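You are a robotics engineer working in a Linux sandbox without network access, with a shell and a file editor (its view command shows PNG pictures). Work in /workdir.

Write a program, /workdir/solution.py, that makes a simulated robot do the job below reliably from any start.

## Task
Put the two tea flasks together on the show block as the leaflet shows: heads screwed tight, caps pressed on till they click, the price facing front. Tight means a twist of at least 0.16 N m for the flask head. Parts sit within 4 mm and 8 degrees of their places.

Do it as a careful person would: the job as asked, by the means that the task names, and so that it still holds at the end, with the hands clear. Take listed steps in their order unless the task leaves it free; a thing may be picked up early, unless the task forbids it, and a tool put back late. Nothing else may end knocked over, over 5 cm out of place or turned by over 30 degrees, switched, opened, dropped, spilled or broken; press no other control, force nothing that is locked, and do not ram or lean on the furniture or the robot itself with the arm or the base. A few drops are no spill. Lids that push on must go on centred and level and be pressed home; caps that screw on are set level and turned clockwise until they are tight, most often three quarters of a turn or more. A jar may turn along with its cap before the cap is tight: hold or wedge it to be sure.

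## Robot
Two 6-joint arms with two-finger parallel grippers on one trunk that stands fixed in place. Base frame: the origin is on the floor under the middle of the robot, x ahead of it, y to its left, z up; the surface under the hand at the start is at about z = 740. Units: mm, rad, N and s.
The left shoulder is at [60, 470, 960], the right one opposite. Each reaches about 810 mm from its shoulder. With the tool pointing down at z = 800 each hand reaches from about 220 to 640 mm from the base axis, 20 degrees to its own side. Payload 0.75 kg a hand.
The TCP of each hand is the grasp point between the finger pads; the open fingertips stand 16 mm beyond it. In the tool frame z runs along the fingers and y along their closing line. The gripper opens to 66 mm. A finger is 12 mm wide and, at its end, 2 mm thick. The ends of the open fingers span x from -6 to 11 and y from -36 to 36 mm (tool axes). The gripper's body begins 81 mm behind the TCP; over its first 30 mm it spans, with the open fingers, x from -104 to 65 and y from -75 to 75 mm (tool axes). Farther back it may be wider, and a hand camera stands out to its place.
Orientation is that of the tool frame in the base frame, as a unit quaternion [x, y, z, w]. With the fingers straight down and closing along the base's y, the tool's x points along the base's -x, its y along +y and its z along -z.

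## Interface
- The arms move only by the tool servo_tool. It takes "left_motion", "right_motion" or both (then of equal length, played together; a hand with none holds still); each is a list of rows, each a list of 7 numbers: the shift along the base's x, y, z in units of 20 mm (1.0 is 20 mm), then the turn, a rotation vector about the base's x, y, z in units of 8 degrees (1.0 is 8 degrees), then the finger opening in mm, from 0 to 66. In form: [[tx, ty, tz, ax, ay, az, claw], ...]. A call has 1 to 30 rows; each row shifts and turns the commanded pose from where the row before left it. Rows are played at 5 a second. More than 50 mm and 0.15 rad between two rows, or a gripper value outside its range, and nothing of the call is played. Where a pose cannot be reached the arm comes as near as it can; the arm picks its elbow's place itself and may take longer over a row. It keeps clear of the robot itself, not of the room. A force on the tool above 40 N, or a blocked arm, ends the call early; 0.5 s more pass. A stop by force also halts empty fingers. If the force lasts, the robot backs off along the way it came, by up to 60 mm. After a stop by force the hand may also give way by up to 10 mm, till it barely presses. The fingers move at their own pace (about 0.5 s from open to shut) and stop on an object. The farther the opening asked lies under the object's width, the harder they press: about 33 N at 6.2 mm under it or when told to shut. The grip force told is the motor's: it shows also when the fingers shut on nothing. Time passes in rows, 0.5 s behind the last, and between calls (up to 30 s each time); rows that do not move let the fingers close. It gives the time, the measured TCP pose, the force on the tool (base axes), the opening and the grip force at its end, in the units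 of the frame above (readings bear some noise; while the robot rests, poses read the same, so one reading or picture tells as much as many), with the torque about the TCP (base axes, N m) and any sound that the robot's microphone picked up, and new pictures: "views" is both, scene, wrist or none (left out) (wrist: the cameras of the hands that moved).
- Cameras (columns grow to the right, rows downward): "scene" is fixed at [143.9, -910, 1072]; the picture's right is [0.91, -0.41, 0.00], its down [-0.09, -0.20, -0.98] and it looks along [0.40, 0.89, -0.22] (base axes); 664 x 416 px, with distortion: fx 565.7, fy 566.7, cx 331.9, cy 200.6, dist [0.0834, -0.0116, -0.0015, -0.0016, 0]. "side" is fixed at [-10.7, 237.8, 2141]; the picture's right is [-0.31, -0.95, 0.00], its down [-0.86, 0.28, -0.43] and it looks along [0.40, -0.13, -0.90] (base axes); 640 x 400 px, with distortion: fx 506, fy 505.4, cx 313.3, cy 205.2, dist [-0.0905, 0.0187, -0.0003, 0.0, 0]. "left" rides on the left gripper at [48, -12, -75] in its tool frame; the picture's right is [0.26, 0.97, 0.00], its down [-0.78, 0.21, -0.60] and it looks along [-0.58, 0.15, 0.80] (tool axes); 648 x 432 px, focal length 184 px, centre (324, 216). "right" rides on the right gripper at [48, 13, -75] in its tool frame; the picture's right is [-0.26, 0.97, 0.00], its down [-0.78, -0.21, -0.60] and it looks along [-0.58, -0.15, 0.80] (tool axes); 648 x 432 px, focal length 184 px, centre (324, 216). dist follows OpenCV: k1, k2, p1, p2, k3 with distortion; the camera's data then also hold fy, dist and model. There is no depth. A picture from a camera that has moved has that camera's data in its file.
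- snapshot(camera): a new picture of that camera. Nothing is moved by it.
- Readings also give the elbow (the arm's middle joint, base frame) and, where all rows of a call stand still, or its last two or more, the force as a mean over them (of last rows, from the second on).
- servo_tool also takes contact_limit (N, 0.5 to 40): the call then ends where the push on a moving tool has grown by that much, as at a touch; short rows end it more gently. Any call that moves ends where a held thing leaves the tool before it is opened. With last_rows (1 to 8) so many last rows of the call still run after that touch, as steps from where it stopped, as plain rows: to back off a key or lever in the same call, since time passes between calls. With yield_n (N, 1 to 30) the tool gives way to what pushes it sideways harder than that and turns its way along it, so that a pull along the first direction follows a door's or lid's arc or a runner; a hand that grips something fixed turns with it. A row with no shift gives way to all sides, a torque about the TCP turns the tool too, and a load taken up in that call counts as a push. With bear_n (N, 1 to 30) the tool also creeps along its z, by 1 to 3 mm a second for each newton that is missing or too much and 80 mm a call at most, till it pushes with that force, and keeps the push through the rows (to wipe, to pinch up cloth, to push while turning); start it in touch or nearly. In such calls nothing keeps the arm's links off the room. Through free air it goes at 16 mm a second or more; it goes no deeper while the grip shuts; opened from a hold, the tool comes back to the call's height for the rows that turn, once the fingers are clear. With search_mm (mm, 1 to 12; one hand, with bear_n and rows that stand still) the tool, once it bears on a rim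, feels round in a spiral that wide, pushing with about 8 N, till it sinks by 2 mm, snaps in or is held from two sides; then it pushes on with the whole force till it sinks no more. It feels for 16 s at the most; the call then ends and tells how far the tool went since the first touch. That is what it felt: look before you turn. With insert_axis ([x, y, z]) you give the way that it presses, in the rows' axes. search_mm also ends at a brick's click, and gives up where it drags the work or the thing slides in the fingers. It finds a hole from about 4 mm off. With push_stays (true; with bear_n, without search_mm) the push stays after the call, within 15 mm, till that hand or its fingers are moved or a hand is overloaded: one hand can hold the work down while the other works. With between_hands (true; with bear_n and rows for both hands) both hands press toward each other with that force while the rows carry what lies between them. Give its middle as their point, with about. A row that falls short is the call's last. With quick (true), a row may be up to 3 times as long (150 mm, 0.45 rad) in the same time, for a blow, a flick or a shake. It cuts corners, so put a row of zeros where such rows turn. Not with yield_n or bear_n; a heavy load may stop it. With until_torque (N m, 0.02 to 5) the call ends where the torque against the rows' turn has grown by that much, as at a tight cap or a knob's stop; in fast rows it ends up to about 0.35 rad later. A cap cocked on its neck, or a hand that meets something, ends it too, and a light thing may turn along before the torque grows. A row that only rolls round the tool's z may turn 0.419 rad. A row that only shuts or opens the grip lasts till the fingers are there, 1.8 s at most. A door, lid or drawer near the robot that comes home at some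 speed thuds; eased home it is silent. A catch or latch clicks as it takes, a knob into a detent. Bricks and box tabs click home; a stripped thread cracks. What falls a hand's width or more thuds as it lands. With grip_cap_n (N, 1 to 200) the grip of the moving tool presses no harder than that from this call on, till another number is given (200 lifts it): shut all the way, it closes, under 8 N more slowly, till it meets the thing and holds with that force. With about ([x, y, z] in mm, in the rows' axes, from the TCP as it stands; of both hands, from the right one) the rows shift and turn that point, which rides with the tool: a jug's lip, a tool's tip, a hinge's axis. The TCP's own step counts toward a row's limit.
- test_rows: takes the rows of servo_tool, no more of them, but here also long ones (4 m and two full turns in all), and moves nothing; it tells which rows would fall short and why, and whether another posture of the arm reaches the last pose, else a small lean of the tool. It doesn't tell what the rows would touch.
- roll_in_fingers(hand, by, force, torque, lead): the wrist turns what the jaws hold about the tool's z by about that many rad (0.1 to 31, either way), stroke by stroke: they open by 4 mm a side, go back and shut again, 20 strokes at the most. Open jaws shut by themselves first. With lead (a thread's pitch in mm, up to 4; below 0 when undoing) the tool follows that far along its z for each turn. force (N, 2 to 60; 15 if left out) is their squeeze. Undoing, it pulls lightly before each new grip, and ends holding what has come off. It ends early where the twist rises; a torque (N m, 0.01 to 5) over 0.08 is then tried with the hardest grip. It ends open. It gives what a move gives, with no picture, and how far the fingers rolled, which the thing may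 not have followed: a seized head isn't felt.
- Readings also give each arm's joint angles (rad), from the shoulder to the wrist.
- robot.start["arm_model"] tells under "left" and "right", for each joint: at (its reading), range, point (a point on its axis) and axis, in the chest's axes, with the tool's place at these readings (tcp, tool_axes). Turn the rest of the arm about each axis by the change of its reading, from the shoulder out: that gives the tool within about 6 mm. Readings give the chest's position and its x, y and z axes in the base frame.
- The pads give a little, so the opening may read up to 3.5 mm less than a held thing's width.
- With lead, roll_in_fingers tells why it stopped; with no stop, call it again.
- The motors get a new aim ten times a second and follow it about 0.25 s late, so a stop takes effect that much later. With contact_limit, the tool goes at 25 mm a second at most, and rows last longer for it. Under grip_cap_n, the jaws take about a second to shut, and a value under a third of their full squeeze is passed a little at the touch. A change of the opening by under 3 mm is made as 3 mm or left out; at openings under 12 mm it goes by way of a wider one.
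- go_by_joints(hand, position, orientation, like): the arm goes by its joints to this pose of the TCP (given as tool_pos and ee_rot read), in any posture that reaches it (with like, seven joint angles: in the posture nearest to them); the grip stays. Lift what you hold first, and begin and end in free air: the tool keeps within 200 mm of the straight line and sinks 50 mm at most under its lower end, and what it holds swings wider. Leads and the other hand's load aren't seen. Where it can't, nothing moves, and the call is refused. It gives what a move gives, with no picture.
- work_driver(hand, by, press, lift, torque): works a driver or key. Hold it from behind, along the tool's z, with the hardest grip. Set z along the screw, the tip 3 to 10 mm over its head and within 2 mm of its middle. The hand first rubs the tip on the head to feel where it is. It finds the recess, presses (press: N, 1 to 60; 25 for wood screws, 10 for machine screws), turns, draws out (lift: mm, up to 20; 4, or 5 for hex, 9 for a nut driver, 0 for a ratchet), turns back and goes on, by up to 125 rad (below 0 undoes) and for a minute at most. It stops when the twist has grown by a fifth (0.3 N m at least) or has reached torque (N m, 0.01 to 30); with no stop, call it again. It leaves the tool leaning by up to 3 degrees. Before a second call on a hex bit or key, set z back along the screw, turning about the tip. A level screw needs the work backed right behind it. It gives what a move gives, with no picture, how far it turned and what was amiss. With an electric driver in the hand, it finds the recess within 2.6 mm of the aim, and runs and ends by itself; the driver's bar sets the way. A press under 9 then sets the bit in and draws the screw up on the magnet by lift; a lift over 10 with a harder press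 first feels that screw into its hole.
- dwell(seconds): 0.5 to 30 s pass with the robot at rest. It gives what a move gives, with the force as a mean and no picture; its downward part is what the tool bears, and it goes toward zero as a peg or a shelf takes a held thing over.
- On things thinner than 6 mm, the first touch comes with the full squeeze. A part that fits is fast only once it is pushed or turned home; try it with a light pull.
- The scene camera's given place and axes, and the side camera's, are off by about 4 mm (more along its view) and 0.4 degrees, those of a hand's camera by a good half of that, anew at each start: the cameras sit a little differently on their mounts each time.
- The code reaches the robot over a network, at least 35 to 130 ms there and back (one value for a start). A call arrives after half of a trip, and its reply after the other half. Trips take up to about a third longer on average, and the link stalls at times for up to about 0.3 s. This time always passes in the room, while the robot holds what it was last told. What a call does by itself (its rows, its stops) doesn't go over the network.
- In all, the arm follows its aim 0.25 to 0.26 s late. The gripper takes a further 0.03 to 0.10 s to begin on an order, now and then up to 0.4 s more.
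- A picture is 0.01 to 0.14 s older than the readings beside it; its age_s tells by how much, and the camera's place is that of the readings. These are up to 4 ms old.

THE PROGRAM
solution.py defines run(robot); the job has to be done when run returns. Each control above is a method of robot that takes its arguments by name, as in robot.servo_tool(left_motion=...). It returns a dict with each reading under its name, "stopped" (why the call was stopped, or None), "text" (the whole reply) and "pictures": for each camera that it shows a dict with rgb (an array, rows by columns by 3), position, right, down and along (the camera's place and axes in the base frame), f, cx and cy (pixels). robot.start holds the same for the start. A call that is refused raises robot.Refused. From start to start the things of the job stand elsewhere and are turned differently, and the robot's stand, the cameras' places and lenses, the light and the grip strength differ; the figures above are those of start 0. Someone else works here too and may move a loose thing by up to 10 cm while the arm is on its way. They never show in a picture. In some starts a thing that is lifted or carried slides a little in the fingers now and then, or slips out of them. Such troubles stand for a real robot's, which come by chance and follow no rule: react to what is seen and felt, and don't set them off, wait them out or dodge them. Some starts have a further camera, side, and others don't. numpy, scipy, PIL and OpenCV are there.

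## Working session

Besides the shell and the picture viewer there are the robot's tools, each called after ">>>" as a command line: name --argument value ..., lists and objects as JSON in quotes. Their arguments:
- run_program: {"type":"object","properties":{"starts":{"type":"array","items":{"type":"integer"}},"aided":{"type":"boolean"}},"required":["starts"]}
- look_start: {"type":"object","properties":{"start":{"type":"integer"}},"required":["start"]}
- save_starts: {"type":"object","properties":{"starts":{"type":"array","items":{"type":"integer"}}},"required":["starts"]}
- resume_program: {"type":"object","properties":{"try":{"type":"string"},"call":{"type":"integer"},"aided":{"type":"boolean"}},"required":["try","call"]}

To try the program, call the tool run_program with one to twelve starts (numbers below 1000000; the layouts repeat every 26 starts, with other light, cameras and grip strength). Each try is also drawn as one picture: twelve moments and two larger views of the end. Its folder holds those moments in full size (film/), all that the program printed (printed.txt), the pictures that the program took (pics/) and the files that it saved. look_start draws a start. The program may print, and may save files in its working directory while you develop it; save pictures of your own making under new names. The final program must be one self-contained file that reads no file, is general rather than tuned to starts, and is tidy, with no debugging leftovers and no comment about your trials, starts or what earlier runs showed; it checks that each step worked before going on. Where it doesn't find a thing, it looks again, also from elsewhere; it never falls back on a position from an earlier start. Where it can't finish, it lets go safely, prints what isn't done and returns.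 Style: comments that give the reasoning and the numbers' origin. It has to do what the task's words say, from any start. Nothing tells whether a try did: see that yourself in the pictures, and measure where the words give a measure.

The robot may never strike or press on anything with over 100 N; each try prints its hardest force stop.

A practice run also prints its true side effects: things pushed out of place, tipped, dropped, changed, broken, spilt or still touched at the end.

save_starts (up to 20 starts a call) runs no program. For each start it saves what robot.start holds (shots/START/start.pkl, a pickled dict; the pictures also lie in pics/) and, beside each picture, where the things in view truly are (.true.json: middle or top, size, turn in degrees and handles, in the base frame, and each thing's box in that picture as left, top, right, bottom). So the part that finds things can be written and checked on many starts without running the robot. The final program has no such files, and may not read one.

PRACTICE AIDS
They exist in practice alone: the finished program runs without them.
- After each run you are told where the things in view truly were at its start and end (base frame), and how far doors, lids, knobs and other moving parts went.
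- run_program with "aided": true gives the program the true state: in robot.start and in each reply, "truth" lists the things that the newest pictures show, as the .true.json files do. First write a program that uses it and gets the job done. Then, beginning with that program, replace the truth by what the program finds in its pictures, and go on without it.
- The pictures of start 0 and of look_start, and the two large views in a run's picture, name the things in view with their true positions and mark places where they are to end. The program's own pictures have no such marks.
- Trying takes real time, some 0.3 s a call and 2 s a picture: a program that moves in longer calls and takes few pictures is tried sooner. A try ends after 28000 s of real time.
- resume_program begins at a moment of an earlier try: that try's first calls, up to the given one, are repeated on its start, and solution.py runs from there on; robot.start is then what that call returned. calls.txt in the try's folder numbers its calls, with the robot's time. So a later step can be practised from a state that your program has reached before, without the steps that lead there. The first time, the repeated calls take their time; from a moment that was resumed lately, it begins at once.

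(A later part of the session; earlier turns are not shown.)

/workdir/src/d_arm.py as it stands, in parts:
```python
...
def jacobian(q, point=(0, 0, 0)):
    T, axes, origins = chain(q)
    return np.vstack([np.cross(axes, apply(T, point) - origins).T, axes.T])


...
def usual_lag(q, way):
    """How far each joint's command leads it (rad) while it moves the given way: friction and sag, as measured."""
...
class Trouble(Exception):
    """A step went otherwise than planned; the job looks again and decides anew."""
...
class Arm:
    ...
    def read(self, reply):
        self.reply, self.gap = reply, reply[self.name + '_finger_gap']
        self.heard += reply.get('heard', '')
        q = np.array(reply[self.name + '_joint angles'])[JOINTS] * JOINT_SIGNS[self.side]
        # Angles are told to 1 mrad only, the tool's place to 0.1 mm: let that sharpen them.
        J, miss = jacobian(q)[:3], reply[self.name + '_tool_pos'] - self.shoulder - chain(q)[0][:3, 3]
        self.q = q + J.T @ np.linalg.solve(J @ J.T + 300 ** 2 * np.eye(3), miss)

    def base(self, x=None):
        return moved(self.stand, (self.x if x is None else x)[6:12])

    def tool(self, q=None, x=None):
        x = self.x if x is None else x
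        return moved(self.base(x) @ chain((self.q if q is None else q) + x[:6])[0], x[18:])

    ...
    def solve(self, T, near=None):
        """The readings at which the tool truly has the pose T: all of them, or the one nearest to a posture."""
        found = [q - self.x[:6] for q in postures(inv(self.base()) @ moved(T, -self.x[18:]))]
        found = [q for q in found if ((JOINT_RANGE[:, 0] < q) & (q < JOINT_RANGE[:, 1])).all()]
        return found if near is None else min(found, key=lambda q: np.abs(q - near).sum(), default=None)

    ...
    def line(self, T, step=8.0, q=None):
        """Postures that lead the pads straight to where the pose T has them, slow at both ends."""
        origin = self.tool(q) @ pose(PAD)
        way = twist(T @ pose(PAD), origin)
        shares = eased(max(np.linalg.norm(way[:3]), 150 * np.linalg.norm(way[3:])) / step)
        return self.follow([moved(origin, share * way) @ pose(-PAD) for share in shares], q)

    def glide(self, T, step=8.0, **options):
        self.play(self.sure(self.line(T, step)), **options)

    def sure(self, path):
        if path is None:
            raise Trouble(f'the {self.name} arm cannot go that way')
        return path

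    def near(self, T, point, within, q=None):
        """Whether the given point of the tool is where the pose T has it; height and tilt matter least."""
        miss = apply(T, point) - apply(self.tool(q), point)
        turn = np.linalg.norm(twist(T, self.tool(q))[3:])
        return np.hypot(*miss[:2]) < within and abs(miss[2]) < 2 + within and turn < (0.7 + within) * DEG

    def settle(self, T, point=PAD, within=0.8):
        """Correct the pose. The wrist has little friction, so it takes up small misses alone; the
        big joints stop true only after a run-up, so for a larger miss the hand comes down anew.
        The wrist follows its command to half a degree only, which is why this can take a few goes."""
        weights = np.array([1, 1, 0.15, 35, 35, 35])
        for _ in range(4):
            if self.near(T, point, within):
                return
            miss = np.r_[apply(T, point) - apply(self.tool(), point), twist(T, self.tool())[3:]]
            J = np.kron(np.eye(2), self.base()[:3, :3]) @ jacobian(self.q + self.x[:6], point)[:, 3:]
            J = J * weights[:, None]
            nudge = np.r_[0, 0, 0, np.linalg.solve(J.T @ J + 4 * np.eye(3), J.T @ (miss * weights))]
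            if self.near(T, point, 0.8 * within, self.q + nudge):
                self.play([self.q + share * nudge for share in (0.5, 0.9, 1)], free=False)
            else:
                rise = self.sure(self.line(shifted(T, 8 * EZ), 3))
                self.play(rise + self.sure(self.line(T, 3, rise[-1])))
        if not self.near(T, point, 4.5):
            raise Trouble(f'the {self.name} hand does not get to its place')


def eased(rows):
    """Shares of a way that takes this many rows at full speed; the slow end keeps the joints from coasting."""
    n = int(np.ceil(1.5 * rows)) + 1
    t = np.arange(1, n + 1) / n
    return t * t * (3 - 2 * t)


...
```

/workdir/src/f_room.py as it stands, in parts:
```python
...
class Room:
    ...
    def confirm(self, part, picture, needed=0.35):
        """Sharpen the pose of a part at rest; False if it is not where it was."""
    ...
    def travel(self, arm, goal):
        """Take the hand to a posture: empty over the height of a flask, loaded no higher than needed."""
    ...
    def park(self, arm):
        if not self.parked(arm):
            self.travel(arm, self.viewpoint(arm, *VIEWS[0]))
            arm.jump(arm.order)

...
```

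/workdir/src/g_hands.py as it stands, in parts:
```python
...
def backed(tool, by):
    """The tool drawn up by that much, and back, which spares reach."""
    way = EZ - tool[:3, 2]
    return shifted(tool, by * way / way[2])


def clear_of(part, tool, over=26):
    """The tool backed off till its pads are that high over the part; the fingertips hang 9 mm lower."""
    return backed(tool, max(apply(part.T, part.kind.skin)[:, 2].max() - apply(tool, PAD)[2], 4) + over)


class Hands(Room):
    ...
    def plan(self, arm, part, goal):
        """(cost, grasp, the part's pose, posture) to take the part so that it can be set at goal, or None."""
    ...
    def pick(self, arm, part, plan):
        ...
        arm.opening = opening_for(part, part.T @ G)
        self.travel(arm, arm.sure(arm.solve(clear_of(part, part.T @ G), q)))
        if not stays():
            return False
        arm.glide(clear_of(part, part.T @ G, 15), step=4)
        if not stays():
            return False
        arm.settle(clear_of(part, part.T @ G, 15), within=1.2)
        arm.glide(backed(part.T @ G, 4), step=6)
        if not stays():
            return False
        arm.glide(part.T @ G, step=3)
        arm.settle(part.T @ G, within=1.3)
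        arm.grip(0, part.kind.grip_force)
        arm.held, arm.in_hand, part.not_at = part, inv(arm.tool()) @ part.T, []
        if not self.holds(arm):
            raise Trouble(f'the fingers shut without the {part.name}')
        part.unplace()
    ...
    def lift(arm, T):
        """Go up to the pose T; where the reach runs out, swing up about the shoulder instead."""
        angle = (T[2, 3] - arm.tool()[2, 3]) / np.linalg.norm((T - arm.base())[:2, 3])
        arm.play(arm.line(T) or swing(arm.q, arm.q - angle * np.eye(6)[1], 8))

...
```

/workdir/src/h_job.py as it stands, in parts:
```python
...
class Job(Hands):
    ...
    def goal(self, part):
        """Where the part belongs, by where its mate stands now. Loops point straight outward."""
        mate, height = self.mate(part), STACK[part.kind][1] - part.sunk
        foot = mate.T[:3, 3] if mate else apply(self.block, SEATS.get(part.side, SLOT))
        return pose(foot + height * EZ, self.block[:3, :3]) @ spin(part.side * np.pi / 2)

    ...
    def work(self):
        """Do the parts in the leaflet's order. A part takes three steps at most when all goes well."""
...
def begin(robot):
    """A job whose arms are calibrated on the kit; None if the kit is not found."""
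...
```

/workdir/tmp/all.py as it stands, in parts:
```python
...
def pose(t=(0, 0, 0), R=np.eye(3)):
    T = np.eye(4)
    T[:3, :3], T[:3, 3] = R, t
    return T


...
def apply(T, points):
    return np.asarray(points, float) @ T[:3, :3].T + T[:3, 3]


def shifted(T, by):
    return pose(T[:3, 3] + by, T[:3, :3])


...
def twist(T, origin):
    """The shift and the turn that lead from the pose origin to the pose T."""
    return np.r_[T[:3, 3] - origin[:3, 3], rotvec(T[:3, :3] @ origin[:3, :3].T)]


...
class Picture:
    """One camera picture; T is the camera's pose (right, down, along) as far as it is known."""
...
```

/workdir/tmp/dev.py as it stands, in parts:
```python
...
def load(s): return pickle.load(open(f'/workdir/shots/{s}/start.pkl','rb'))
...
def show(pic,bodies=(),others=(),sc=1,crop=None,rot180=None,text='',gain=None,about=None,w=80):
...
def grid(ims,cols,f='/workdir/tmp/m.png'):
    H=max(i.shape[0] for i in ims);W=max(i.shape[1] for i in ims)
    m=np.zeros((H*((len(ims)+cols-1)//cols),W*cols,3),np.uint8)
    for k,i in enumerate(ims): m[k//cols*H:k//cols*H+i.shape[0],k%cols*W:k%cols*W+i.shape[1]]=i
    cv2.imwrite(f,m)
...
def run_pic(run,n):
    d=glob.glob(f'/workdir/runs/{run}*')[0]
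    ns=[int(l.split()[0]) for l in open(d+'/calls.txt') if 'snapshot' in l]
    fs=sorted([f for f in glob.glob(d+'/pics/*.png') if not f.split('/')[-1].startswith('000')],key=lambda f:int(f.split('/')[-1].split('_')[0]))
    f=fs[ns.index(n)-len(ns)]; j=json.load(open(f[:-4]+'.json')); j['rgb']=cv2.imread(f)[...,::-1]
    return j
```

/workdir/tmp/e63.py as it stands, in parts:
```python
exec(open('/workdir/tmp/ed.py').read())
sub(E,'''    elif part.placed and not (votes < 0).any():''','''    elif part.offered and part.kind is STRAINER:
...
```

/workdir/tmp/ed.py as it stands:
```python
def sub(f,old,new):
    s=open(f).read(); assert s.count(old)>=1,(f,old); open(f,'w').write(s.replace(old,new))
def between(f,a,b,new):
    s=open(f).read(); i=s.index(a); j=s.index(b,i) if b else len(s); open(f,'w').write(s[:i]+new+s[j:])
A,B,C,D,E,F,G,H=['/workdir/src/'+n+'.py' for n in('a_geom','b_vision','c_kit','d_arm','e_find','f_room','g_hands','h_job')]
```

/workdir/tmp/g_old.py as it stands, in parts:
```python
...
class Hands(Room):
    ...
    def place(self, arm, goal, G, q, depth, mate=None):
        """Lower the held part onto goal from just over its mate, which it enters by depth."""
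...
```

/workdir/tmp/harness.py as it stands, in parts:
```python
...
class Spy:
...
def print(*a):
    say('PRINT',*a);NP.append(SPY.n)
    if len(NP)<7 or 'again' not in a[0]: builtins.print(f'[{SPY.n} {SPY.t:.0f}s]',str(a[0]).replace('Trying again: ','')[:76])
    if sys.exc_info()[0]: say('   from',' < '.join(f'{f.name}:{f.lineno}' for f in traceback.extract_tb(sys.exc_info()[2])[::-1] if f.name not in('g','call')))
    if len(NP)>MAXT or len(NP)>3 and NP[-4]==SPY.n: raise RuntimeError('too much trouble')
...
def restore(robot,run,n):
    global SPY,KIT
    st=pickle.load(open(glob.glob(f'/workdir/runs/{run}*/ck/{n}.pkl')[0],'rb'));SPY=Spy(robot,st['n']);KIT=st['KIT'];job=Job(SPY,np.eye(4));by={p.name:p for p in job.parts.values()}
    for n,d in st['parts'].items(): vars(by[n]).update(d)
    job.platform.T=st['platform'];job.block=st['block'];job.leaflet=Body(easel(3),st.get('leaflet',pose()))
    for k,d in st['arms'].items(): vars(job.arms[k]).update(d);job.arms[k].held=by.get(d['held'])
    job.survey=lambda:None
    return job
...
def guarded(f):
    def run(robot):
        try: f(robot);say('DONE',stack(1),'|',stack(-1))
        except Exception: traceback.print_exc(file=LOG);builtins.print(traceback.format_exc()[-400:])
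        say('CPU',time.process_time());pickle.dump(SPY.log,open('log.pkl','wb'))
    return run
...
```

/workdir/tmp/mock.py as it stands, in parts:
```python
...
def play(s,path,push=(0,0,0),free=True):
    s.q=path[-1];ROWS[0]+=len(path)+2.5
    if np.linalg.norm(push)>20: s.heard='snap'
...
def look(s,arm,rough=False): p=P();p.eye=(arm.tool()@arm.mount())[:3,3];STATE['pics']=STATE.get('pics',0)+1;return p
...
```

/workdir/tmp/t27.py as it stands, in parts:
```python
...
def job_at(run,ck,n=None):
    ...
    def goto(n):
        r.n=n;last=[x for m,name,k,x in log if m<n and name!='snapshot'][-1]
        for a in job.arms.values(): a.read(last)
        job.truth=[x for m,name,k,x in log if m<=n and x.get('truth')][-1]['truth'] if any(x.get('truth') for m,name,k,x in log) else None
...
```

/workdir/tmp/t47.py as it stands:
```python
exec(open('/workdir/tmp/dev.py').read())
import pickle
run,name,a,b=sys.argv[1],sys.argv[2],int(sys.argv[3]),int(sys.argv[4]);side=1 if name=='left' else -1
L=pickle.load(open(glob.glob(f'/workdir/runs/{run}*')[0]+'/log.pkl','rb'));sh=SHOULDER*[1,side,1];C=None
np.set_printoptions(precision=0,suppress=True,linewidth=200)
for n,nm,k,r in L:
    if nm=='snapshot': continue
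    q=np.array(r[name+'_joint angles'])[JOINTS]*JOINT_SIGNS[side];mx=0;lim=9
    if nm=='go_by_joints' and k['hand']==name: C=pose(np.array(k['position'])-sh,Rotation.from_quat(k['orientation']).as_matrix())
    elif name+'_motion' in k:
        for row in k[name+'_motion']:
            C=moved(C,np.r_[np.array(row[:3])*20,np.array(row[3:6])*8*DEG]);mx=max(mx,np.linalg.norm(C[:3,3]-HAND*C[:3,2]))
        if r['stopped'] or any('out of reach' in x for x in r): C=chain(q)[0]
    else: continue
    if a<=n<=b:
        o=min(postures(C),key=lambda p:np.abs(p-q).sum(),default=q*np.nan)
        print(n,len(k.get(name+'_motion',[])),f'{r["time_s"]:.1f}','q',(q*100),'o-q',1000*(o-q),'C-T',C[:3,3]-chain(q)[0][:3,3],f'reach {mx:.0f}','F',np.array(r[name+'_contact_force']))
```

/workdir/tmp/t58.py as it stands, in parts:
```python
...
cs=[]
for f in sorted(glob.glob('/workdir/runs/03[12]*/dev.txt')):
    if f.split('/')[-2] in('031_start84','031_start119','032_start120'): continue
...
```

```bash
cd /workdir; cat > tmp/t60.py <<'E'
exec(open('/workdir/tmp/t27.py').read().split("if __name__")[0])
ims=[]
for n in (790,792,795):
    p=Picture(run_pic('032_start119',n));ims.append(show(p,sc=1.3,text=n,crop=(124,60,524,400)))
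grid(ims,3)
E
python3 tmp/t60.py; awk -F'[][ ]' '$2>=814 && $2<=850' runs/032_start119/dev.txt | cut -c1-200 | head -24
```

```text
[814 1468s]   settle 4 [-0.6 -0.6 -1.2] [ 0.1  0.2 -0.3]
[816 1470s]  rest price sign True 0.64/1 e-t [-1.6  0.  -1.9] tilt 0/5 yaw -5/-90 z748
[820 1477s]   settle 3 [-1.   0.3 -0.3] [0.5 0.1 0.1]
[823 1480s]  held  0.78/1 gap 57.1 pad [-0.1 -0.6 37.6] e-t [-3.   0.7 -2.4] tilt 3/4 yaw -2/-90 z773
[823 1480s] == price sign  ['right'] pics 207
[827 1496s]  held  0.77/1 gap 57.1 pad [ 0.2 -0.6 37.4] e-t [-3.2 -0.3 -1.5] tilt 1/2 yaw 1/-88 z797
[829 1498s]  held  0.79/1 gap 57.1 pad [ 0.4 -0.5 37.3] e-t [-4.  -0.8 -0.3] tilt 1/1 yaw 0/-89 z781
[833 1503s]   settle 4 [ 0.1 -0.2 -0.3] [ 0.2 -0.   0.1]
[834 1503s]  held  0.79/1 gap 57.1 pad [ 0.4 -0.5 37.3] e-t [-3.2 -0.6 -0.5] tilt 0/2 yaw -0/-89 z778
[836 1506s]  held  0.78/1 gap 57.4 pad [ 0.8 -0.5 37. ] e-t [-3.7 -0.1 -0.2] tilt 1/3 yaw -1/-90 z768
[839 1509s]  seated price sign True 0.74/1 (array([-0.6,  1. ,  0.5]), np.float64(0.3)) si(6,2 z760 y-91 t3)
[839 1509s] == review
[843 1520s]  block 0.87 [ 1.3 -0.4  0. ] -0.3313264819924231 [(array([  4.5,   1. , 760. ]), -91.0)]
[843 1520s]  inspect left [-153.1  124.3  147.7] 0.81
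[843 1520s]  rest left head True 0.74/1 e-t [-3.9 -0.1 -0.2] tilt 0/0 z884
[843 1520s]  loop True 0.47/6 e-t [-3.8 -1.2  0.2] tilt 0/0 yaw 90/88 z876
[843 1520s]  rest left cap True 0.77/1 e-t [-3.7 -0.1 -1. ] tilt 0/0 z909
[843 1520s]  rest price sign True 0.66/1 e-t [-5.2 -1.3  0. ] tilt 0/3 yaw -0/-91 z760
[847 1528s]  block 0.77 [0.2 0.6 0. ] -0.36264186643131346 [(array([  4.5,   1. , 760. ]), -91.0)]
[847 1528s]  inspect right [-110.7  -70.5  134.2] 0.80
[847 1528s]  rest right head True 0.60/1 e-t [-4.4 -0.4 -0.2] tilt 0/0 z884
[847 1528s]  loop True 0.60/6 e-t [-4.   0.9 -0.3] tilt 0/0 yaw -88/-88 z876
[847 1528s]  rest right cap True 0.69/1 e-t [-4.1  0.2 -1. ] tilt 0/0 z909
[847 1528s]  rest price sign True 0.69/1 e-t [-4.1 -0.4  0. ] tilt 0/3 yaw -0/-91 z760
```

View /workdir/tmp/m.png

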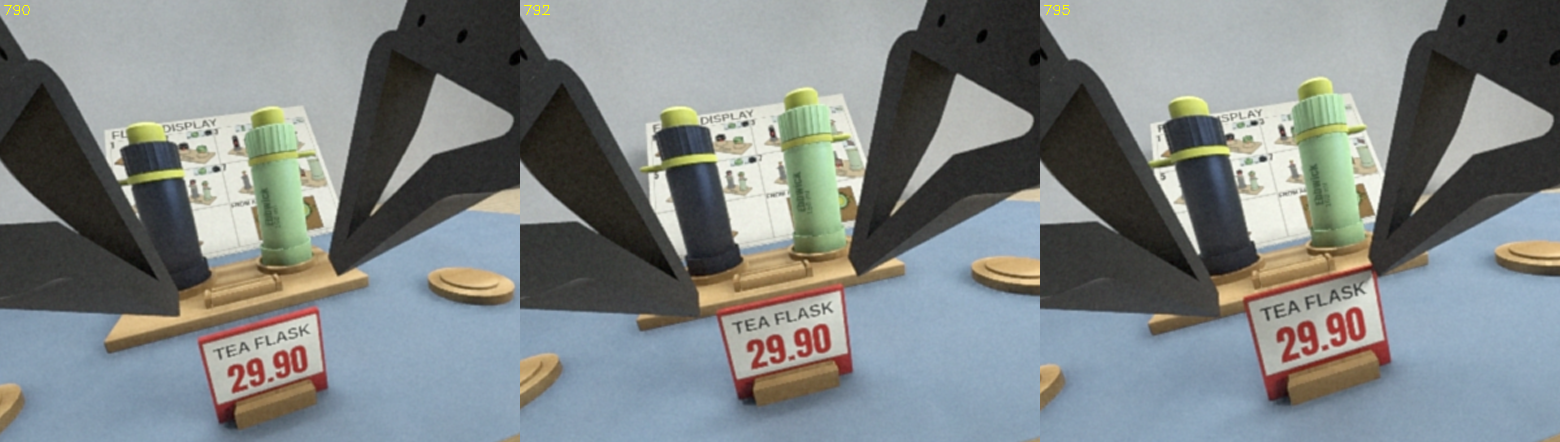

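```bash
cd /workdir; cat > tmp/t61.py <<'E'
exec(open('/workdir/tmp/t27.py').read().split("if __name__")[0])
import re,os
np.set_printoptions(precision=1)
for f in sorted(glob.glob('/workdir/runs/03[12]*/dev.txt')):
    run=f.split('/')[-2];ls=open(f).read().split('\n');i=[k for k,l in enumerate(ls) if '== price sign  []' in l]
    if not i: continue
    ck=int(ls[i[0]][1:].split()[0]);pl=next(l for l in ls[i[0]:] if ' plan ' in l);side=1 if 'plan left' in pl else -1
    ns=[int(l[1:].split()[0]) for l in ls[i[0]:] if ' rest price' in l][:3]
    job=job_at(run,ck);arm=job.arms[side];sign=job.parts[SIGN,0];out=[]
    log=pickle.load(open(f.replace('dev.txt','log.pkl'),'rb'))
    for n in ns:
        job.goto(n);p=job.look(arm);job.confirm(sign,p)
        if n==ns[1]:
            T=sign.T
            for m in range(n+1,ns[2]+1):
                job.goto(m);out.append(apply(inv(T)@arm.tool(),PAD))
    print(run,arm.name,'before',out[0],'settled',out[-2],'down',out[-1],'seen',apply(inv(sign.T)@arm.tool(),PAD))
E
python3 tmp/t61.py
```

```text
031_start103 left before [-4.3 -2.4 66.9] settled [-6.   0.9 61.9] down [-0.2 -0.5 40.8] seen [-0.1 -0.5 40.2]
031_start104 left before [-12.1   1.7  61.8] settled [-10.1   0.7  62.4] down [-2.2 -6.5 54.9] seen [-3.8 -5.8 54.2]
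031_start106 left before [-8.9 -1.  66.1] settled [-9.8 -0.1 62.5] down [-1.1  0.4 40.8] seen [-1.3  0.7 40.9]
031_start107 right before [-6.3 -0.5 62.5] settled [-6.3 -0.5 62.5] down [ 0.3  1.7 42.8] seen [ 0.6  1.8 42.2]
031_start108 right before [-7.8  1.  64.4] settled [-7.8  1.  64.4] down [-0.9  0.3 40.3] seen [-1.6 -0.  39.9]
031_start111 right before [-5.1 -0.9 63.8] settled [-5.1 -0.9 63.8] down [-1.4  0.  40.3] seen [-0.5  0.2 40.7]
031_start116 right before [-5.5 -1.8 63.6] settled [-5.7 -0.9 62.5] down [ 0.8  0.6 41. ] seen [ 0.7  0.7 40. ]
031_start128 left before [-6.9  0.6 62.4] settled [-6.  -0.  61.4] down [ 1.  -1.3 42.7] seen [ 1.3 -1.4 41.9]
031_start79 right before [-9.1 -1.5 61.9] settled [-7.1 -0.2 63.5] down [-0.3 -0.1 39.6] seen [-0.2 -0.1 39.3]
031_start86 right before [-6.7  0.3 61.1] settled [-6.7  0.3 61.1] down [-0.5  0.1 41.8] seen [-1.6 -0.1 42.2]
032_start117 right before [-6.  -0.8 63.5] settled [-6.  -0.8 63.5] down [ 1.   3.  44.1] seen [ 1.2  2.9 43.8]
032_start118 left before [-6.8  1.3 63.2] settled [-6.2  1.  61.5] down [-0.3 -2.7 41.8] seen [-0.5 -2.6 41.2]
032_start119 right before [-9.9 -0.1 63.2] settled [-9.1  1.  61.1] down [-0.4  5.7 53.9] seen [-3.9  4.6 52.7]
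032_start120 right before [-5.8 -2.1 59.6] settled [-6.1 -0.8 64.4] down [ 1.  -0.6 41.6] seen [ 1.4 -0.2 41.5]
032_start121 left before [-6.4  1.8 61.9] settled [-6.6  0.2 60.4] down [-1.9  1.6 38.4] seen [-1.9  1.6 38.3]
032_start122 right before [-8.  -2.6 60.6] settled [-4.4  1.9 61. ] down [-1.3 -0.1 38.4] seen [-1.3 -0.3 38.3]
032_start123 left before [-8.6  0.5 63.8] settled [-8.6  0.5 63.8] down [-0.4 -1.1 42.7] seen [-0.4 -1.  42.4]
032_start124 right before [-7.2 -0.4 65.3] settled [-8.5 -0.5 62. ] down [-1.1 -2.  38.3] seen [-1.3 -1.8 38. ]
032_start125 left before [-7.4  1.7 61.5] settled [-10.1   0.5  63. ] down [ 1.3 -3.  44.2] seen [ 1.1 -2.9 43.5]
032_start127 right before [-7.7  0.2 63.6] settled [-7.7  0.2 63.6] down [ 1.3  2.8 43.5] seen [ 1.7  2.9 43.3]
032_start129 left before [-5.4  0.5 62.9] settled [-5.4  0.5 62.9] down [-0.5 -0.2 40.7] seen [-0.5 -0.  40.2]
032_start84 left before [-3.8 -1.6 64.9] settled [-4.8 -0.4 64.4] down [-0.3  0.6 40.6] seen [ 0.1  0.6 40.2]
```

```bash
cd /workdir; cat > tmp/e64.py <<'E'
exec(open('/workdir/tmp/ed.py').read())
between(D,'    def settle(self','def eased','''    def nudge(self, T, point, shoulder=0):
        """The turn of the wrist's joints, and of the shoulder if asked, that best brings the point to its place."""
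        weights = np.array([1, 1, 1 if shoulder else 0.15, 35, 35, 35])
        miss = np.r_[apply(T, point) - apply(self.tool(), point), twist(T, self.tool())[3:]]
        J = np.kron(np.eye(2), self.base()[:3, :3]) @ jacobian(self.q + self.x[:6], point)
        J = J * weights[:, None] * [0, shoulder, 0, 1, 1, 1]
        return np.linalg.solve(J.T @ J + 4 * np.eye(6), J.T @ (miss * weights))

    def dip(self, T):
        """Bring the pads a short way down with the elbow at rest, since it starts with a jerk of up to 5 mm."""
        nudge = self.nudge(T, PAD, shoulder=1)
        self.play([self.q + share * nudge for share in eased(5)])

    def settle(self, T, point=PAD, within=0.8):
        """Correct the pose. The wrist has little friction, so it takes up small misses alone; the
        big joints stop true only after a run-up, so for a larger miss the hand comes down anew.
        The wrist follows its command to half a degree only, which is why this can take a few goes."""
        for _ in range(4):
            if self.near(T, point, within):
                return
            nudge = self.nudge(T, point)
            if self.near(T, point, 0.8 * within, self.q + nudge):
                self.play([self.q + share * nudge for share in (0.5, 0.9, 1)], free=False)
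            else:
                rise = self.sure(self.line(shifted(T, 8 * EZ), 3))
                self.play(rise + self.sure(self.line(T, 3, rise[-1])))
        if not self.near(T, point, 4.5):
            raise Trouble(f'the {self.name} hand does not get to its place')


''')
sub(G,'''        arm.glide(backed(part.T @ G, 4), step=6)
''','''        if part.kind is SIGN:                   # the open fingers clear its edges by 4 mm only
            arm.dip(backed(part.T @ G, 4))
        else:
            arm.glide(backed(part.T @ G, 4), step=6)
''')
E
python3 tmp/e64.py; for s in 032_start119 031_start104 032_start117 032_start125 032_start127; do grep -m1 "== price sign" runs/$s/dev.txt; done; grep "== left strainer" runs/032_start120/dev.txt | head -2
cat > solution.py <<'E'
exec(open('/workdir/tmp/harness.py').read())
run=guarded(lambda robot: restore(robot,'032_start119',782).work())
E
```

```text
[782 1386s] == price sign  [] pics 198
[635 1083s] == price sign  [] pics 175
[724 1260s] == price sign  [] pics 188
[687 1202s] == price sign  [] pics 181
[716 1208s] == price sign  [] pics 187
[208 379s] == left strainer  [] pics 70
[223 405s] == left strainer  ['left'] pics 74
```

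>>> resume_program --try "032_start119" --call 782 --aided true

```text
start 119: the program ran to its end; ended at 1485 s after 53 calls; force stops 0; side effects: none; picture: runs/033_start119/film.png
truly, at the start (base frame, mm): flask boot middle [444.0, 360.0, 761.0], turned 4.0 degrees; tea flask middle [693.0, 150.0, 813.0], turned -90.0 degrees; tea strainer middle [626.0, 322.0, 773.0], turned 117.0 degrees; carry ring middle [534.0, 125.0, 759.0], turned 0.0 degrees; flask boot middle [412.0, -293.0, 758.0], turned 178.0 degrees; tea flask middle [693.0, -250.0, 813.0], turned -90.0 degrees; tea strainer middle [599.0, -307.0, 773.0], turned 94.0 degrees; carry ring middle [534.0, -225.0, 759.0], turned 0.0 degrees; price sign middle [478.0, -50.0, 772.0], turned -90.0 degrees; flask head middle [693.0, 330.0, 766.0], turned -90.0 degrees; spout cap middle [523.0, 320.0, 757.0], turned -90.0 degrees; flask head middle [693.0, -430.0, 766.0], turned -90.0 degrees; spout cap middle [529.0, -438.0, 757.0], turned 54.0 degrees; blue kit board middle [603.0, -50.0, 750.0], turned -90.0 degrees; show block middle [625.0, -50.0, 760.0], turned -90.0 degrees
truly, at the end (base frame, mm): flask boot middle [641.0, 8.0, 773.0], turned -118.0 degrees; tea flask middle [642.0, 8.0, 829.0], turned 18.0 degrees; tea strainer middle [641.0, 8.0, 877.0], turned 84.0 degrees; carry ring middle [642.0, 19.0, 879.0], turned 88.0 degrees; flask boot middle [641.0, -112.0, 773.0], turned 42.0 degrees; tea flask middle [641.0, -113.0, 829.0], turned -131.0 degrees; tea strainer middle [642.0, -112.0, 877.0], turned -165.0 degrees; carry ring middle [642.0, -123.0, 879.0], turned -88.0 degrees; price sign middle [581.0, -51.0, 784.0], turned -91.0 degrees; flask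 head middle [642.0, 8.0, 902.0], turned 120.0 degrees; spout cap middle [642.0, 8.0, 918.0], turned -119.0 degrees; flask head middle [641.0, -113.0, 902.0], turned 120.0 degrees; spout cap middle [641.0, -113.0, 918.0], turned 96.0 degrees; grey tub middle [468.0, -725.0, 760.0], turned -90.0 degrees; security tag middle [298.0, -740.0, 750.0], turned -110.0 degrees; blue kit board middle [603.0, -50.0, 750.0], turned -90.0 degrees
```

```bash
cd /workdir; cat > solution.py <<'E'
exec(open('/workdir/tmp/harness.py').read())
def test(robot):
    global SPY,KIT
    SPY=Spy(robot);KIT=np.zeros(3);job=begin(SPY);part=job.parts[SIGN,0];out={0:[],1:[]}
    for k in range(8):
        arm=job.use(1 if k//4 else -1);plan=job.plan(arm,part,job.goal(part))
        if not plan: continue
        _,G,part.T,q=plan;arm.opening=OPEN
        job.travel(arm,arm.sure(arm.solve(clear_of(part,part.T@G),q)));job.confirm(part,job.look(arm))
        arm.glide(clear_of(part,part.T@G,15),step=4);arm.settle(clear_of(part,part.T@G,15),within=1.2)
        a=apply(inv(part.T)@arm.tool(),PAD)
        arm.dip(backed(part.T@G,4)) if k%2 else arm.glide(backed(part.T@G,4),step=6)
        b=apply(inv(part.T)@arm.tool(),PAD)
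        c=b
        if b[2]<47: arm.glide(part.T@G,step=3);c=apply(inv(part.T)@arm.tool(),PAD)
        out[k%2].append(f'{b[1]-a[1]:.1f}/{b[2]:.0f}/{c[1]:.1f}')
        job.lift(arm,clear_of(part,arm.tool()));job.park(arm)
    builtins.print('glide',*out[0],'dip',*out[1])
run=guarded(test)
E
```

```text
(no output)
```

>>> run_program --starts '[119,104,117,125]' --aided true

```text
start 119: the program ran to its end; ended at 140 s after 61 calls; force stops 0; side effects: none; picture: runs/034_start119/film.png
truly, at the start (base frame, mm): flask boot middle [444.0, 360.0, 761.0], turned 4.0 degrees; tea flask middle [693.0, 150.0, 813.0], turned -90.0 degrees; tea strainer middle [626.0, 322.0, 773.0], turned 117.0 degrees; carry ring middle [534.0, 125.0, 759.0], turned 0.0 degrees; flask boot middle [412.0, -293.0, 758.0], turned 178.0 degrees; tea flask middle [693.0, -250.0, 813.0], turned -90.0 degrees; tea strainer middle [599.0, -307.0, 773.0], turned 94.0 degrees; carry ring middle [534.0, -225.0, 759.0], turned 0.0 degrees; price sign middle [478.0, -50.0, 772.0], turned -90.0 degrees; flask head middle [693.0, 330.0, 766.0], turned -90.0 degrees; spout cap middle [523.0, 320.0, 757.0], turned -90.0 degrees; flask head middle [693.0, -430.0, 766.0], turned -90.0 degrees; spout cap middle [529.0, -438.0, 757.0], turned 54.0 degrees; blue kit board middle [603.0, -50.0, 750.0], turned -90.0 degrees; show block middle [625.0, -50.0, 760.0], turned -90.0 degrees
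truly, at the end (base frame, mm): flask boot middle [444.0, 360.0, 761.0], turned 4.0 degrees; tea flask middle [693.0, 150.0, 813.0], turned -90.0 degrees; tea strainer middle [626.0, 322.0, 773.0], turned 117.0 degrees; carry ring middle [534.0, 125.0, 759.0], turned 0.0 degrees; flask boot middle [412.0, -293.0, 758.0], turned 178.0 degrees; tea flask middle [693.0, -250.0, 813.0], turned -90.0 degrees; tea strainer middle [599.0, -307.0, 773.0], turned 94.0 degrees; carry ring middle [534.0, -225.0, 759.0], turned 0.0 degrees; price sign middle [478.0, -50.0, 772.0], turned -90.0 degrees; flask head middle [693.0, 330.0, 766.0], turned -90.0 degrees; spout cap middle [523.0, 320.0, 757.0], turned -90.0 degrees; flask head middle [693.0, -430.0, 766.0], turned -90.0 degrees; spout cap middle [529.0, -438.0, 757.0], turned 54.0 degrees; grey tub middle [468.0, -725.0, 760.0], turned -90.0 degrees; security tag middle [298.0, -740.0, 750.0], turned -110.0 degrees; blue kit board middle [603.0, -50.0, 750.0], turned -90.0 degrees
glide -0.1/40/0.4 -0.3/40/0.7 dip 1.5/43/-0.9 -0.4/39/0.5

start 104: the program ran to its end; ended at 232 s after 97 calls; force stops 0; side effects: none; picture: runs/034_start104/film.png
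truly, at the start (base frame, mm): flask boot middle [404.0, 378.0, 761.0], turned -73.0 degrees; tea flask middle [648.0, 217.0, 813.0], turned 51.0 degrees; tea strainer middle [561.0, 357.0, 773.0], turned 26.0 degrees; carry ring middle [484.0, 175.0, 759.0], turned 0.0 degrees; flask boot middle [323.0, -113.0, 753.0], turned 39.0 degrees; tea flask middle [634.0, -217.0, 813.0], turned 39.0 degrees; tea strainer middle [709.0, -303.0, 773.0], turned -123.0 degrees; carry ring middle [484.0, -175.0, 759.0], turned 0.0 degrees; price sign middle [428.0, 0.0, 772.0], turned -90.0 degrees; flask head middle [649.0, 393.0, 766.0], turned -23.0 degrees; spout cap middle [473.0, 370.0, 757.0], turned -90.0 degrees; flask head middle [659.0, -396.0, 766.0], turned 137.0 degrees; spout cap middle [473.0, -370.0, 757.0], turned -90.0 degrees; blue kit board middle [553.0, 0.0, 750.0], turned -90.0 degrees; show block middle [576.0, 0.0, 760.0], turned -90.0 degrees
truly, at the end (base frame, mm): flask boot middle [404.0, 378.0, 761.0], turned -73.0 degrees; tea flask middle [648.0, 217.0, 813.0], turned 51.0 degrees; tea strainer middle [561.0, 357.0, 773.0], turned 26.0 degrees; carry ring middle [484.0, 175.0, 759.0], turned 0.0 degrees; flask boot middle [323.0, -113.0, 753.0], turned 39.0 degrees; tea flask middle [634.0, -217.0, 813.0], turned 39.0 degrees; tea strainer middle [709.0, -303.0, 773.0], turned -123.0 degrees; carry ring middle [484.0, -175.0, 759.0], turned 0.0 degrees; price sign middle [428.0, 0.0, 772.0], turned -90.0 degrees; flask head middle [649.0, 393.0, 766.0], turned -23.0 degrees; spout cap middle [473.0, 370.0, 757.0], turned -90.0 degrees; flask head middle [659.0, -396.0, 766.0], turned 137.0 degrees; spout cap middle [473.0, -370.0,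 757.0], turned -90.0 degrees; grey tub middle [418.0, -675.0, 760.0], turned -90.0 degrees; blue kit board middle [553.0, 0.0, 750.0], turned -90.0 degrees; show block middle [576.0, 0.0, 760.0], turned -90.0 degrees
glide 0.2/40/0.4 1.0/40/0.4 -0.3/41/-1.4 -2.4/42/-1.2 dip 3.1/43/-0.2 0.4/41/-0.6 -3.8/42/-1.6 -2.1/41/-0.1

start 117: the program ran to its end; ended at 133 s after 61 calls; force stops 0; side effects: none; picture: runs/034_start117/film.png
truly, at the start (base frame, mm): flask boot middle [384.0, 105.0, 761.0], turned -1.0 degrees; tea flask middle [643.0, 150.0, 813.0], turned -90.0 degrees; tea strainer middle [669.0, 242.0, 773.0], turned 73.0 degrees; carry ring middle [484.0, 125.0, 759.0], turned 0.0 degrees; flask boot middle [499.0, -322.0, 761.0], turned -176.0 degrees; tea flask middle [661.0, -247.0, 813.0], turned -113.0 degrees; tea strainer middle [719.0, -471.0, 773.0], turned -121.0 degrees; carry ring middle [484.0, -225.0, 759.0], turned 0.0 degrees; price sign middle [428.0, -50.0, 772.0], turned -90.0 degrees; flask head middle [636.0, 315.0, 766.0], turned -173.0 degrees; spout cap middle [473.0, 320.0, 757.0], turned -90.0 degrees; flask head middle [643.0, -430.0, 766.0], turned -90.0 degrees; spout cap middle [486.0, -414.0, 757.0], turned -118.0 degrees; blue kit board middle [553.0, -50.0, 750.0], turned -90.0 degrees; show block middle [576.0, -50.0, 760.0], turned -90.0 degrees
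truly, at the end (base frame, mm): flask boot middle [384.0, 105.0, 761.0], turned -1.0 degrees; tea flask middle [643.0, 150.0, 813.0], turned -90.0 degrees; tea strainer middle [669.0, 242.0, 773.0], turned 73.0 degrees; carry ring middle [484.0, 125.0, 759.0], turned 0.0 degrees; flask boot middle [499.0, -322.0, 761.0], turned -176.0 degrees; tea flask middle [661.0, -247.0, 813.0], turned -113.0 degrees; tea strainer middle [719.0, -471.0, 773.0], turned -121.0 degrees; carry ring middle [484.0, -225.0, 759.0], turned 0.0 degrees; price sign middle [428.0, -50.0, 772.0], turned -90.0 degrees; flask head middle [636.0, 315.0, 766.0], turned -173.0 degrees; spout cap middle [473.0, 320.0, 757.0], turned -90.0 degrees; flask head middle [643.0, -430.0, 766.0], turned -90.0 degrees; spout cap middle [486.0, -414.0, 757.0], turned -118.0 degrees; grey tub middle [418.0, -725.0, 760.0], turned -90.0 degrees; security tag middle [248.0, -740.0, 750.0], turned -110.0 degrees; blue kit board middle [553.0, -50.0, 750.0], turned -90.0 degrees
glide 2.1/40/2.1 -0.0/41/-0.1 dip 0.5/40/0.5 -1.2/40/-0.7

start 125: the program ran to its end; ended at 239 s after 98 calls; force stops 0; side effects: none; picture: runs/034_start125/film.png
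truly, at the start (base frame, mm): flask boot middle [390.0, 398.0, 761.0], turned -1.0 degrees; tea flask middle [643.0, 200.0, 813.0], turned -90.0 degrees; tea strainer middle [603.0, 312.0, 773.0], turned 55.0 degrees; carry ring middle [484.0, 175.0, 759.0], turned 0.0 degrees; flask boot middle [386.0, -218.0, 761.0], turned 152.0 degrees; tea flask middle [643.0, -200.0, 813.0], turned -90.0 degrees; tea strainer middle [535.0, -483.0, 758.0], turned -174.0 degrees; carry ring middle [484.0, -175.0, 759.0], turned 0.0 degrees; price sign middle [428.0, 0.0, 772.0], turned -90.0 degrees; flask head middle [643.0, 380.0, 766.0], turned -90.0 degrees; spout cap middle [473.0, 370.0, 757.0], turned -90.0 degrees; flask head middle [643.0, -380.0, 766.0], turned -90.0 degrees; spout cap middle [487.0, -383.0, 757.0], turned -179.0 degrees; blue kit board middle [553.0, 0.0, 750.0], turned -90.0 degrees; show block middle [575.0, 0.0, 760.0], turned -90.0 degrees
truly, at the end (base frame, mm): flask boot middle [390.0, 398.0, 761.0], turned -1.0 degrees; tea flask middle [643.0, 200.0, 813.0], turned -90.0 degrees; tea strainer middle [603.0, 312.0, 773.0], turned 55.0 degrees; carry ring middle [484.0, 175.0, 759.0], turned 0.0 degrees; flask boot middle [386.0, -218.0, 761.0], turned 152.0 degrees; tea flask middle [643.0, -200.0, 813.0], turned -90.0 degrees; tea strainer middle [535.0, -483.0, 758.0], turned -174.0 degrees; carry ring middle [484.0, -175.0, 759.0], turned 0.0 degrees; price sign middle [428.0, -2.0, 772.0], turned -90.0 degrees; flask head middle [643.0, 380.0, 766.0], turned -90.0 degrees; spout cap middle [473.0, 370.0, 757.0], turned -90.0 degrees; flask head middle [643.0, -380.0, 766.0], turned -90.0 degrees; spout cap middle [487.0, -383.0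, 757.0], turned -179.0 degrees; grey tub middle [418.0, -675.0, 760.0], turned -90.0 degrees; security tag middle [248.0, -690.0, 750.0], turned -110.0 degrees; blue kit board middle [553.0, 0.0, 750.0], turned -90.0 degrees
glide -1.5/38/-0.6 1.0/41/1.3 0.5/40/-1.1 0.2/39/0.2 dip 0.9/41/-4.6 1.7/41/-1.9 -2.0/42/0.3 -1.8/43/-1.2
```

```bash
cd /workdir; sed -i "s/'q',(q\*100)/'q',(q*1000)/" tmp/t47.py; python3 tmp/t47.py 034_start104 right 24 42 | cut -c1-170; echo; python3 tmp/t47.py 034_start104 left 68 82 | cut -c1-170; echo;  python3 tmp/t47.py 032_start117 right 730 740| cut -c1-170; echo;  python3 tmp/t47.py 031_start104 left 640 648| cut -c1-170
```

```text
25 7 53.9 q [ 1185.   841.  1276. -1065.   895.  1684.] o-q [ -2.  -4. -14.  -7.  -0.   5.] C-T [3. 4. 8.] reach 522 F [ -5. -10.   4.]
26 3 55.1 q [ 1183.   843.  1276. -1058.   904.  1677.] o-q [  0.  -6. -14.  -1.   7.  -3.] C-T [2. 3. 8.] reach 522 F [-2. -5.  3.]
27 3 56.3 q [ 1183.   843.  1274. -1054.   899.  1672.] o-q [  0.  -6. -12.  -0.  -2.  -1.] C-T [1. 4. 7.] reach 522 F [ -4. -10.   3.]
28 3 57.4 q [ 1183.   843.  1274. -1056.   902.  1670.] o-q [  0.  -6. -12.   5.   7.  -2.] C-T [1. 2. 7.] reach 522 F [-2. -4.  4.]
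29 3 58.6 q [ 1183.   845.  1272. -1049.   902.  1669.] o-q [  0.  -8. -10.  -4.  -5.   5.] C-T [1. 5. 8.] reach 522 F [ -6. -15.   3.]
30 8 60.8 q [ 1169.   904.  1246. -1080.   874.  1702.] o-q [ -2.  -7. -11. -14.  -5.   8.] C-T [4. 5. 9.] reach 526 F [ -7. -15.   6.]
31 4 62.2 q [ 1166.   915.  1241. -1086.   869.  1707.] o-q [ -2.  -9.  -8. -12.  -5.   6.] C-T [3. 4. 9.] reach 526 F [ -8. -16.   6.]
32 9 64.6 q [ 1192.   815.  1288. -1054.   918.  1667.] o-q [  4. -50.   4.  -4.   7.   3.] C-T [ 0.  4. 29.] reach 524 F [ 9. 16. -7.]
33 28 70.8 q [ 445.  -45. 2007. -113. 1089.  112.] o-q [  1. -35.   4.   3.   5.  -1.] C-T [-2. -0. 11.] reach 530 F [12.  7. -1.]
34 0 71.7 q [ 445.  -47. 2009. -112. 1089.  112.] o-q [  1. -33.   2.   2.   5.  -1.] C-T [-2. -0. 10.] reach 0 F [12.  6. -0.]
35 28 78.0 q [ 1196.   812.  1297. -1056.   916.  1677.] o-q [ 1. -3. -2. -6. -6.  1.] C-T [0. 2. 3.] reach 529 F [1. 4. 4.]
37 6 79.9 q [ 1189.   841.  1292. -1075.   897.  1691.] o-q [ -3.  -4. -20.  -1.  -1.   0.] C-T [4. 5. 9.] reach 520 F [ -7. -15.   4.]
38 9 82.3 q [ 1187.   902.  1283. -1199.   869.  1815.] o-q [ -1.  -4. -11. -10.  -0.   4.] C-T [3. 4. 7.] reach 520 F [-3. -7.  5.]
39 7 84.3 q [ 1169.   911.  1250. -1100.   871.  1717.] o-q [ -3.  -3. -20.   2.   6.  -5.] C-T [4. 3. 8.] reach 527 F [ -7. -15.   4.]
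40 9 86.7 q [ 1196.   812.  1293. -1068.   918.  1681.] o-q [  3. -48.   0.  -4.   6.  -1.] C-T [ 1.  5. 29.] reach 524 F [ 7. 15. -8.]
41 28 92.9 q [ 450.  -51. 2009. -115. 1087.  113.] o-q [ -5. -29.  -2.   4.   6.  -2.] C-T [-0. -1. 10.] reach 530 F [12.  6. -0.]
42 0 93.7 q [ 449.  -51. 2011. -113. 1087.  113.] o-q [ -4. -29.  -4.   2.   6.  -2.] C-T [ 0. -1. 11.] reach 0 F [10.  6. -1.]

68 3 153.5 q [-1164.   840.  1299.  1042.   901. -1719.] o-q [ -0.  -9. -11.   4.   0.  -1.] C-T [ 2. -4.  9.] reach 518 F [-6. 14.  5.]
69 8 155.7 q [-1150.   899.  1264.  1063.   881. -1737.] o-q [  3.  -8.  -8.  16. -10. -14.] C-T [ 4. -5.  8.] reach 523 F [-7. 15.  5.]
70 4 157.1 q [-1147.   906.  1264.  1077.   864. -1749.] o-q [ 3. -6. -8.  5. -2. -5.] C-T [ 3. -2.  6.] reach 523 F [-4.  6.  5.]
71 9 159.4 q [-1171.   817.  1306.  1045.   911. -1714.] o-q [ -4. -51.   6.   5.   1.   1.] C-T [ 0. -5. 28.] reach 521 F [  8. -14.  -6.]
72 28 165.7 q [-429.  -44. 2004.   77. 1100. -138.] o-q [  5. -31.   6.  -4.  -2.   5.] C-T [-1.  1.  9.] reach 527 F [11. -6. -1.]
73 0 166.5 q [-428.  -44. 2005.   77. 1100. -138.] o-q [  4. -31.   5.  -4.  -2.   5.] C-T [-1.  1.  9.] reach 0 F [11. -6.  1.]
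74 28 172.8 q [-1176.   812.  1314.  1035.   915. -1714.] o-q [-2. -6.  4. 10. -6. -5.] C-T [-0. -2.  3.] reach 526 F [ 1. -4.  3.]
76 6 174.7 q [-1166.   838.  1306.  1052.   897. -1726.] o-q [  2.  -2. -19.   5.   2.  -6.] C-T [ 4. -5.  8.] reach 518 F [-7. 14.  4.]
77 9 177.1 q [-1164.   902.  1295.  1178.   869. -1854.] o-q [-0. -6. -8.  5.  1.  1.] C-T [ 2. -3.  7.] reach 518 F [-4.  8.  5.]
78 7 179.1 q [-1148.   915.  1253.  1080.   874. -1752.] o-q [  3. -10.  -9.  -0.   1.   0.] C-T [ 3. -2.  9.] reach 525 F [-8. 16.  4.]
79 9 181.5 q [-1173.   819.  1300.  1047.   915. -1712.] o-q [ -5. -50.   4.   5.   6.  -4.] C-T [-0. -5. 28.] reach 522 F [  8. -16.  -7.]
80 28 187.7 q [-426.  -42. 2002.   77. 1096. -138.] o-q [  3. -33.   7.  -5.   2.   6.] C-T [-2.  1.  9.] reach 528 F [11. -7. -1.]
81 0 188.5 q [-426.  -44. 2009.   77. 1096. -138.] o-q [  3. -31.   0.  -5.   2.   6.] C-T [-0.  0. 10.] reach 0 F [11. -4. -1.]
82 28 194.8 q [-1178.   813.  1307.  1037.   929. -1714.] o-q [ -1.  -7.   7.   9. -11.  -6.] C-T [-0. -2.  2.] reach 527 F [ 1. -3.  3.]

731 24 1281.1 q [1005.  682. 1381. -504.  866. 1319.] o-q [-0. -6.  2. -1. -7. -3.] C-T [0. 1. 3.] reach 523 F [2. 3. 4.]
733 6 1283.0 q [ 990.  689. 1415. -489.  803. 1244.] o-q [-0. -7.  3. -9. -9.  9.] C-T [2. 1. 4.] reach 502 F [2. 5. 2.]
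735 8 1285.3 q [ 983.  742. 1391. -504.  766. 1260.] o-q [ -2.  -6.  -7. -12. -10.  16.] C-T [5. 4. 7.] reach 502 F [ -8. -12.   4.]
737 6 1287.2 q [ 977.  747. 1408. -504.  742. 1255.] o-q [  1.  -5.   5. -14.  -6.   8.] C-T [1. 0. 2.] reach 500 F [2. 3. 4.]
738 3 1289.0 q [ 977.  747. 1414. -515.  738. 1260.] o-q [ 1. -5. -1. -3. -2.  3.] C-T [0. 2. 3.] reach 497 F [-0.  0.  6.]
739 6 1290.8 q [ 979.  705. 1405. -489.  791. 1218.] o-q [ -1. -54.  -8.  -3.   2.   4.] C-T [ 6.  7. 33.] reach 500 F [-1. -1. -8.]

640 25 1098.9 q [-1171.   819.  1285.  1012.   930. -1681.] o-q [  1.  -9.  10.  15. -10. -12.] C-T [ 1. -1.  3.] reach 535 F [ 2. -5.  3.]
642 7 1101.0 q [-1168.   843.  1293.  1033.   909. -1709.] o-q [  4.  -8.   3.  14.  -7. -11.] C-T [ 3. -0.  5.] reach 517 F [-0. -1.  4.]
644 3 1102.4 q [-1168.   843.  1295.  1042.   908. -1719.] o-q [  4.  -8.   1.  14. -10.  -9.] C-T [ 3. -1.  5.] reach 516 F [-2.  2.  4.]
645 3 1103.5 q [-1168.   845.  1295.  1054.   902. -1726.] o-q [  4. -10.   1.   4.  -7.  -5.] C-T [ 3. -1.  6.] reach 516 F [-1. -0.  3.]
646 7 1105.5 q [-1157.   881.  1251.  1063.   887. -1737.] o-q [ 10.  13. -15.  10. -15.  -7.] C-T [ 6. -2. -2.] reach 526 F [-20.  26.  16.]
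648 11 1108.1 q [-1162.   890.  1237.  1056.   888. -1712.] o-q [ 0. -0.  0.  0. -0. -0.] C-T [0. 0. 0.] reach 527 F [-3.  5.  1.]
```

```bash
cd /workdir; cat > tmp/e65.py <<'E'
exec(open('/workdir/tmp/ed.py').read())
between(D,'    def dip(self','    def settle','''    def dip(self, T):
        """Bring the pads a short way down without the waist and the elbow, whose stick and slip is worth 5 mm.
        Those two are commanded to the middle of their friction, where they stay put."""
        nudge = self.nudge(T, PAD, shoulder=1)
        slack = self.q + (usual_lag(self.q, np.ones(6)) + usual_lag(self.q, -np.ones(6))) / 2
        self.order = np.where([1, 0, 1, 0, 0, 0], slack, self.order)
        self.play([self.q + share * nudge for share in eased(5)])

''')
E
python3 tmp/e65.py; sed -i 's/if k%2 else arm.glide/if 1 else arm.glide/; s/out\[k%2\]/out[1]/' solution.py
```

```text
(no output)
```

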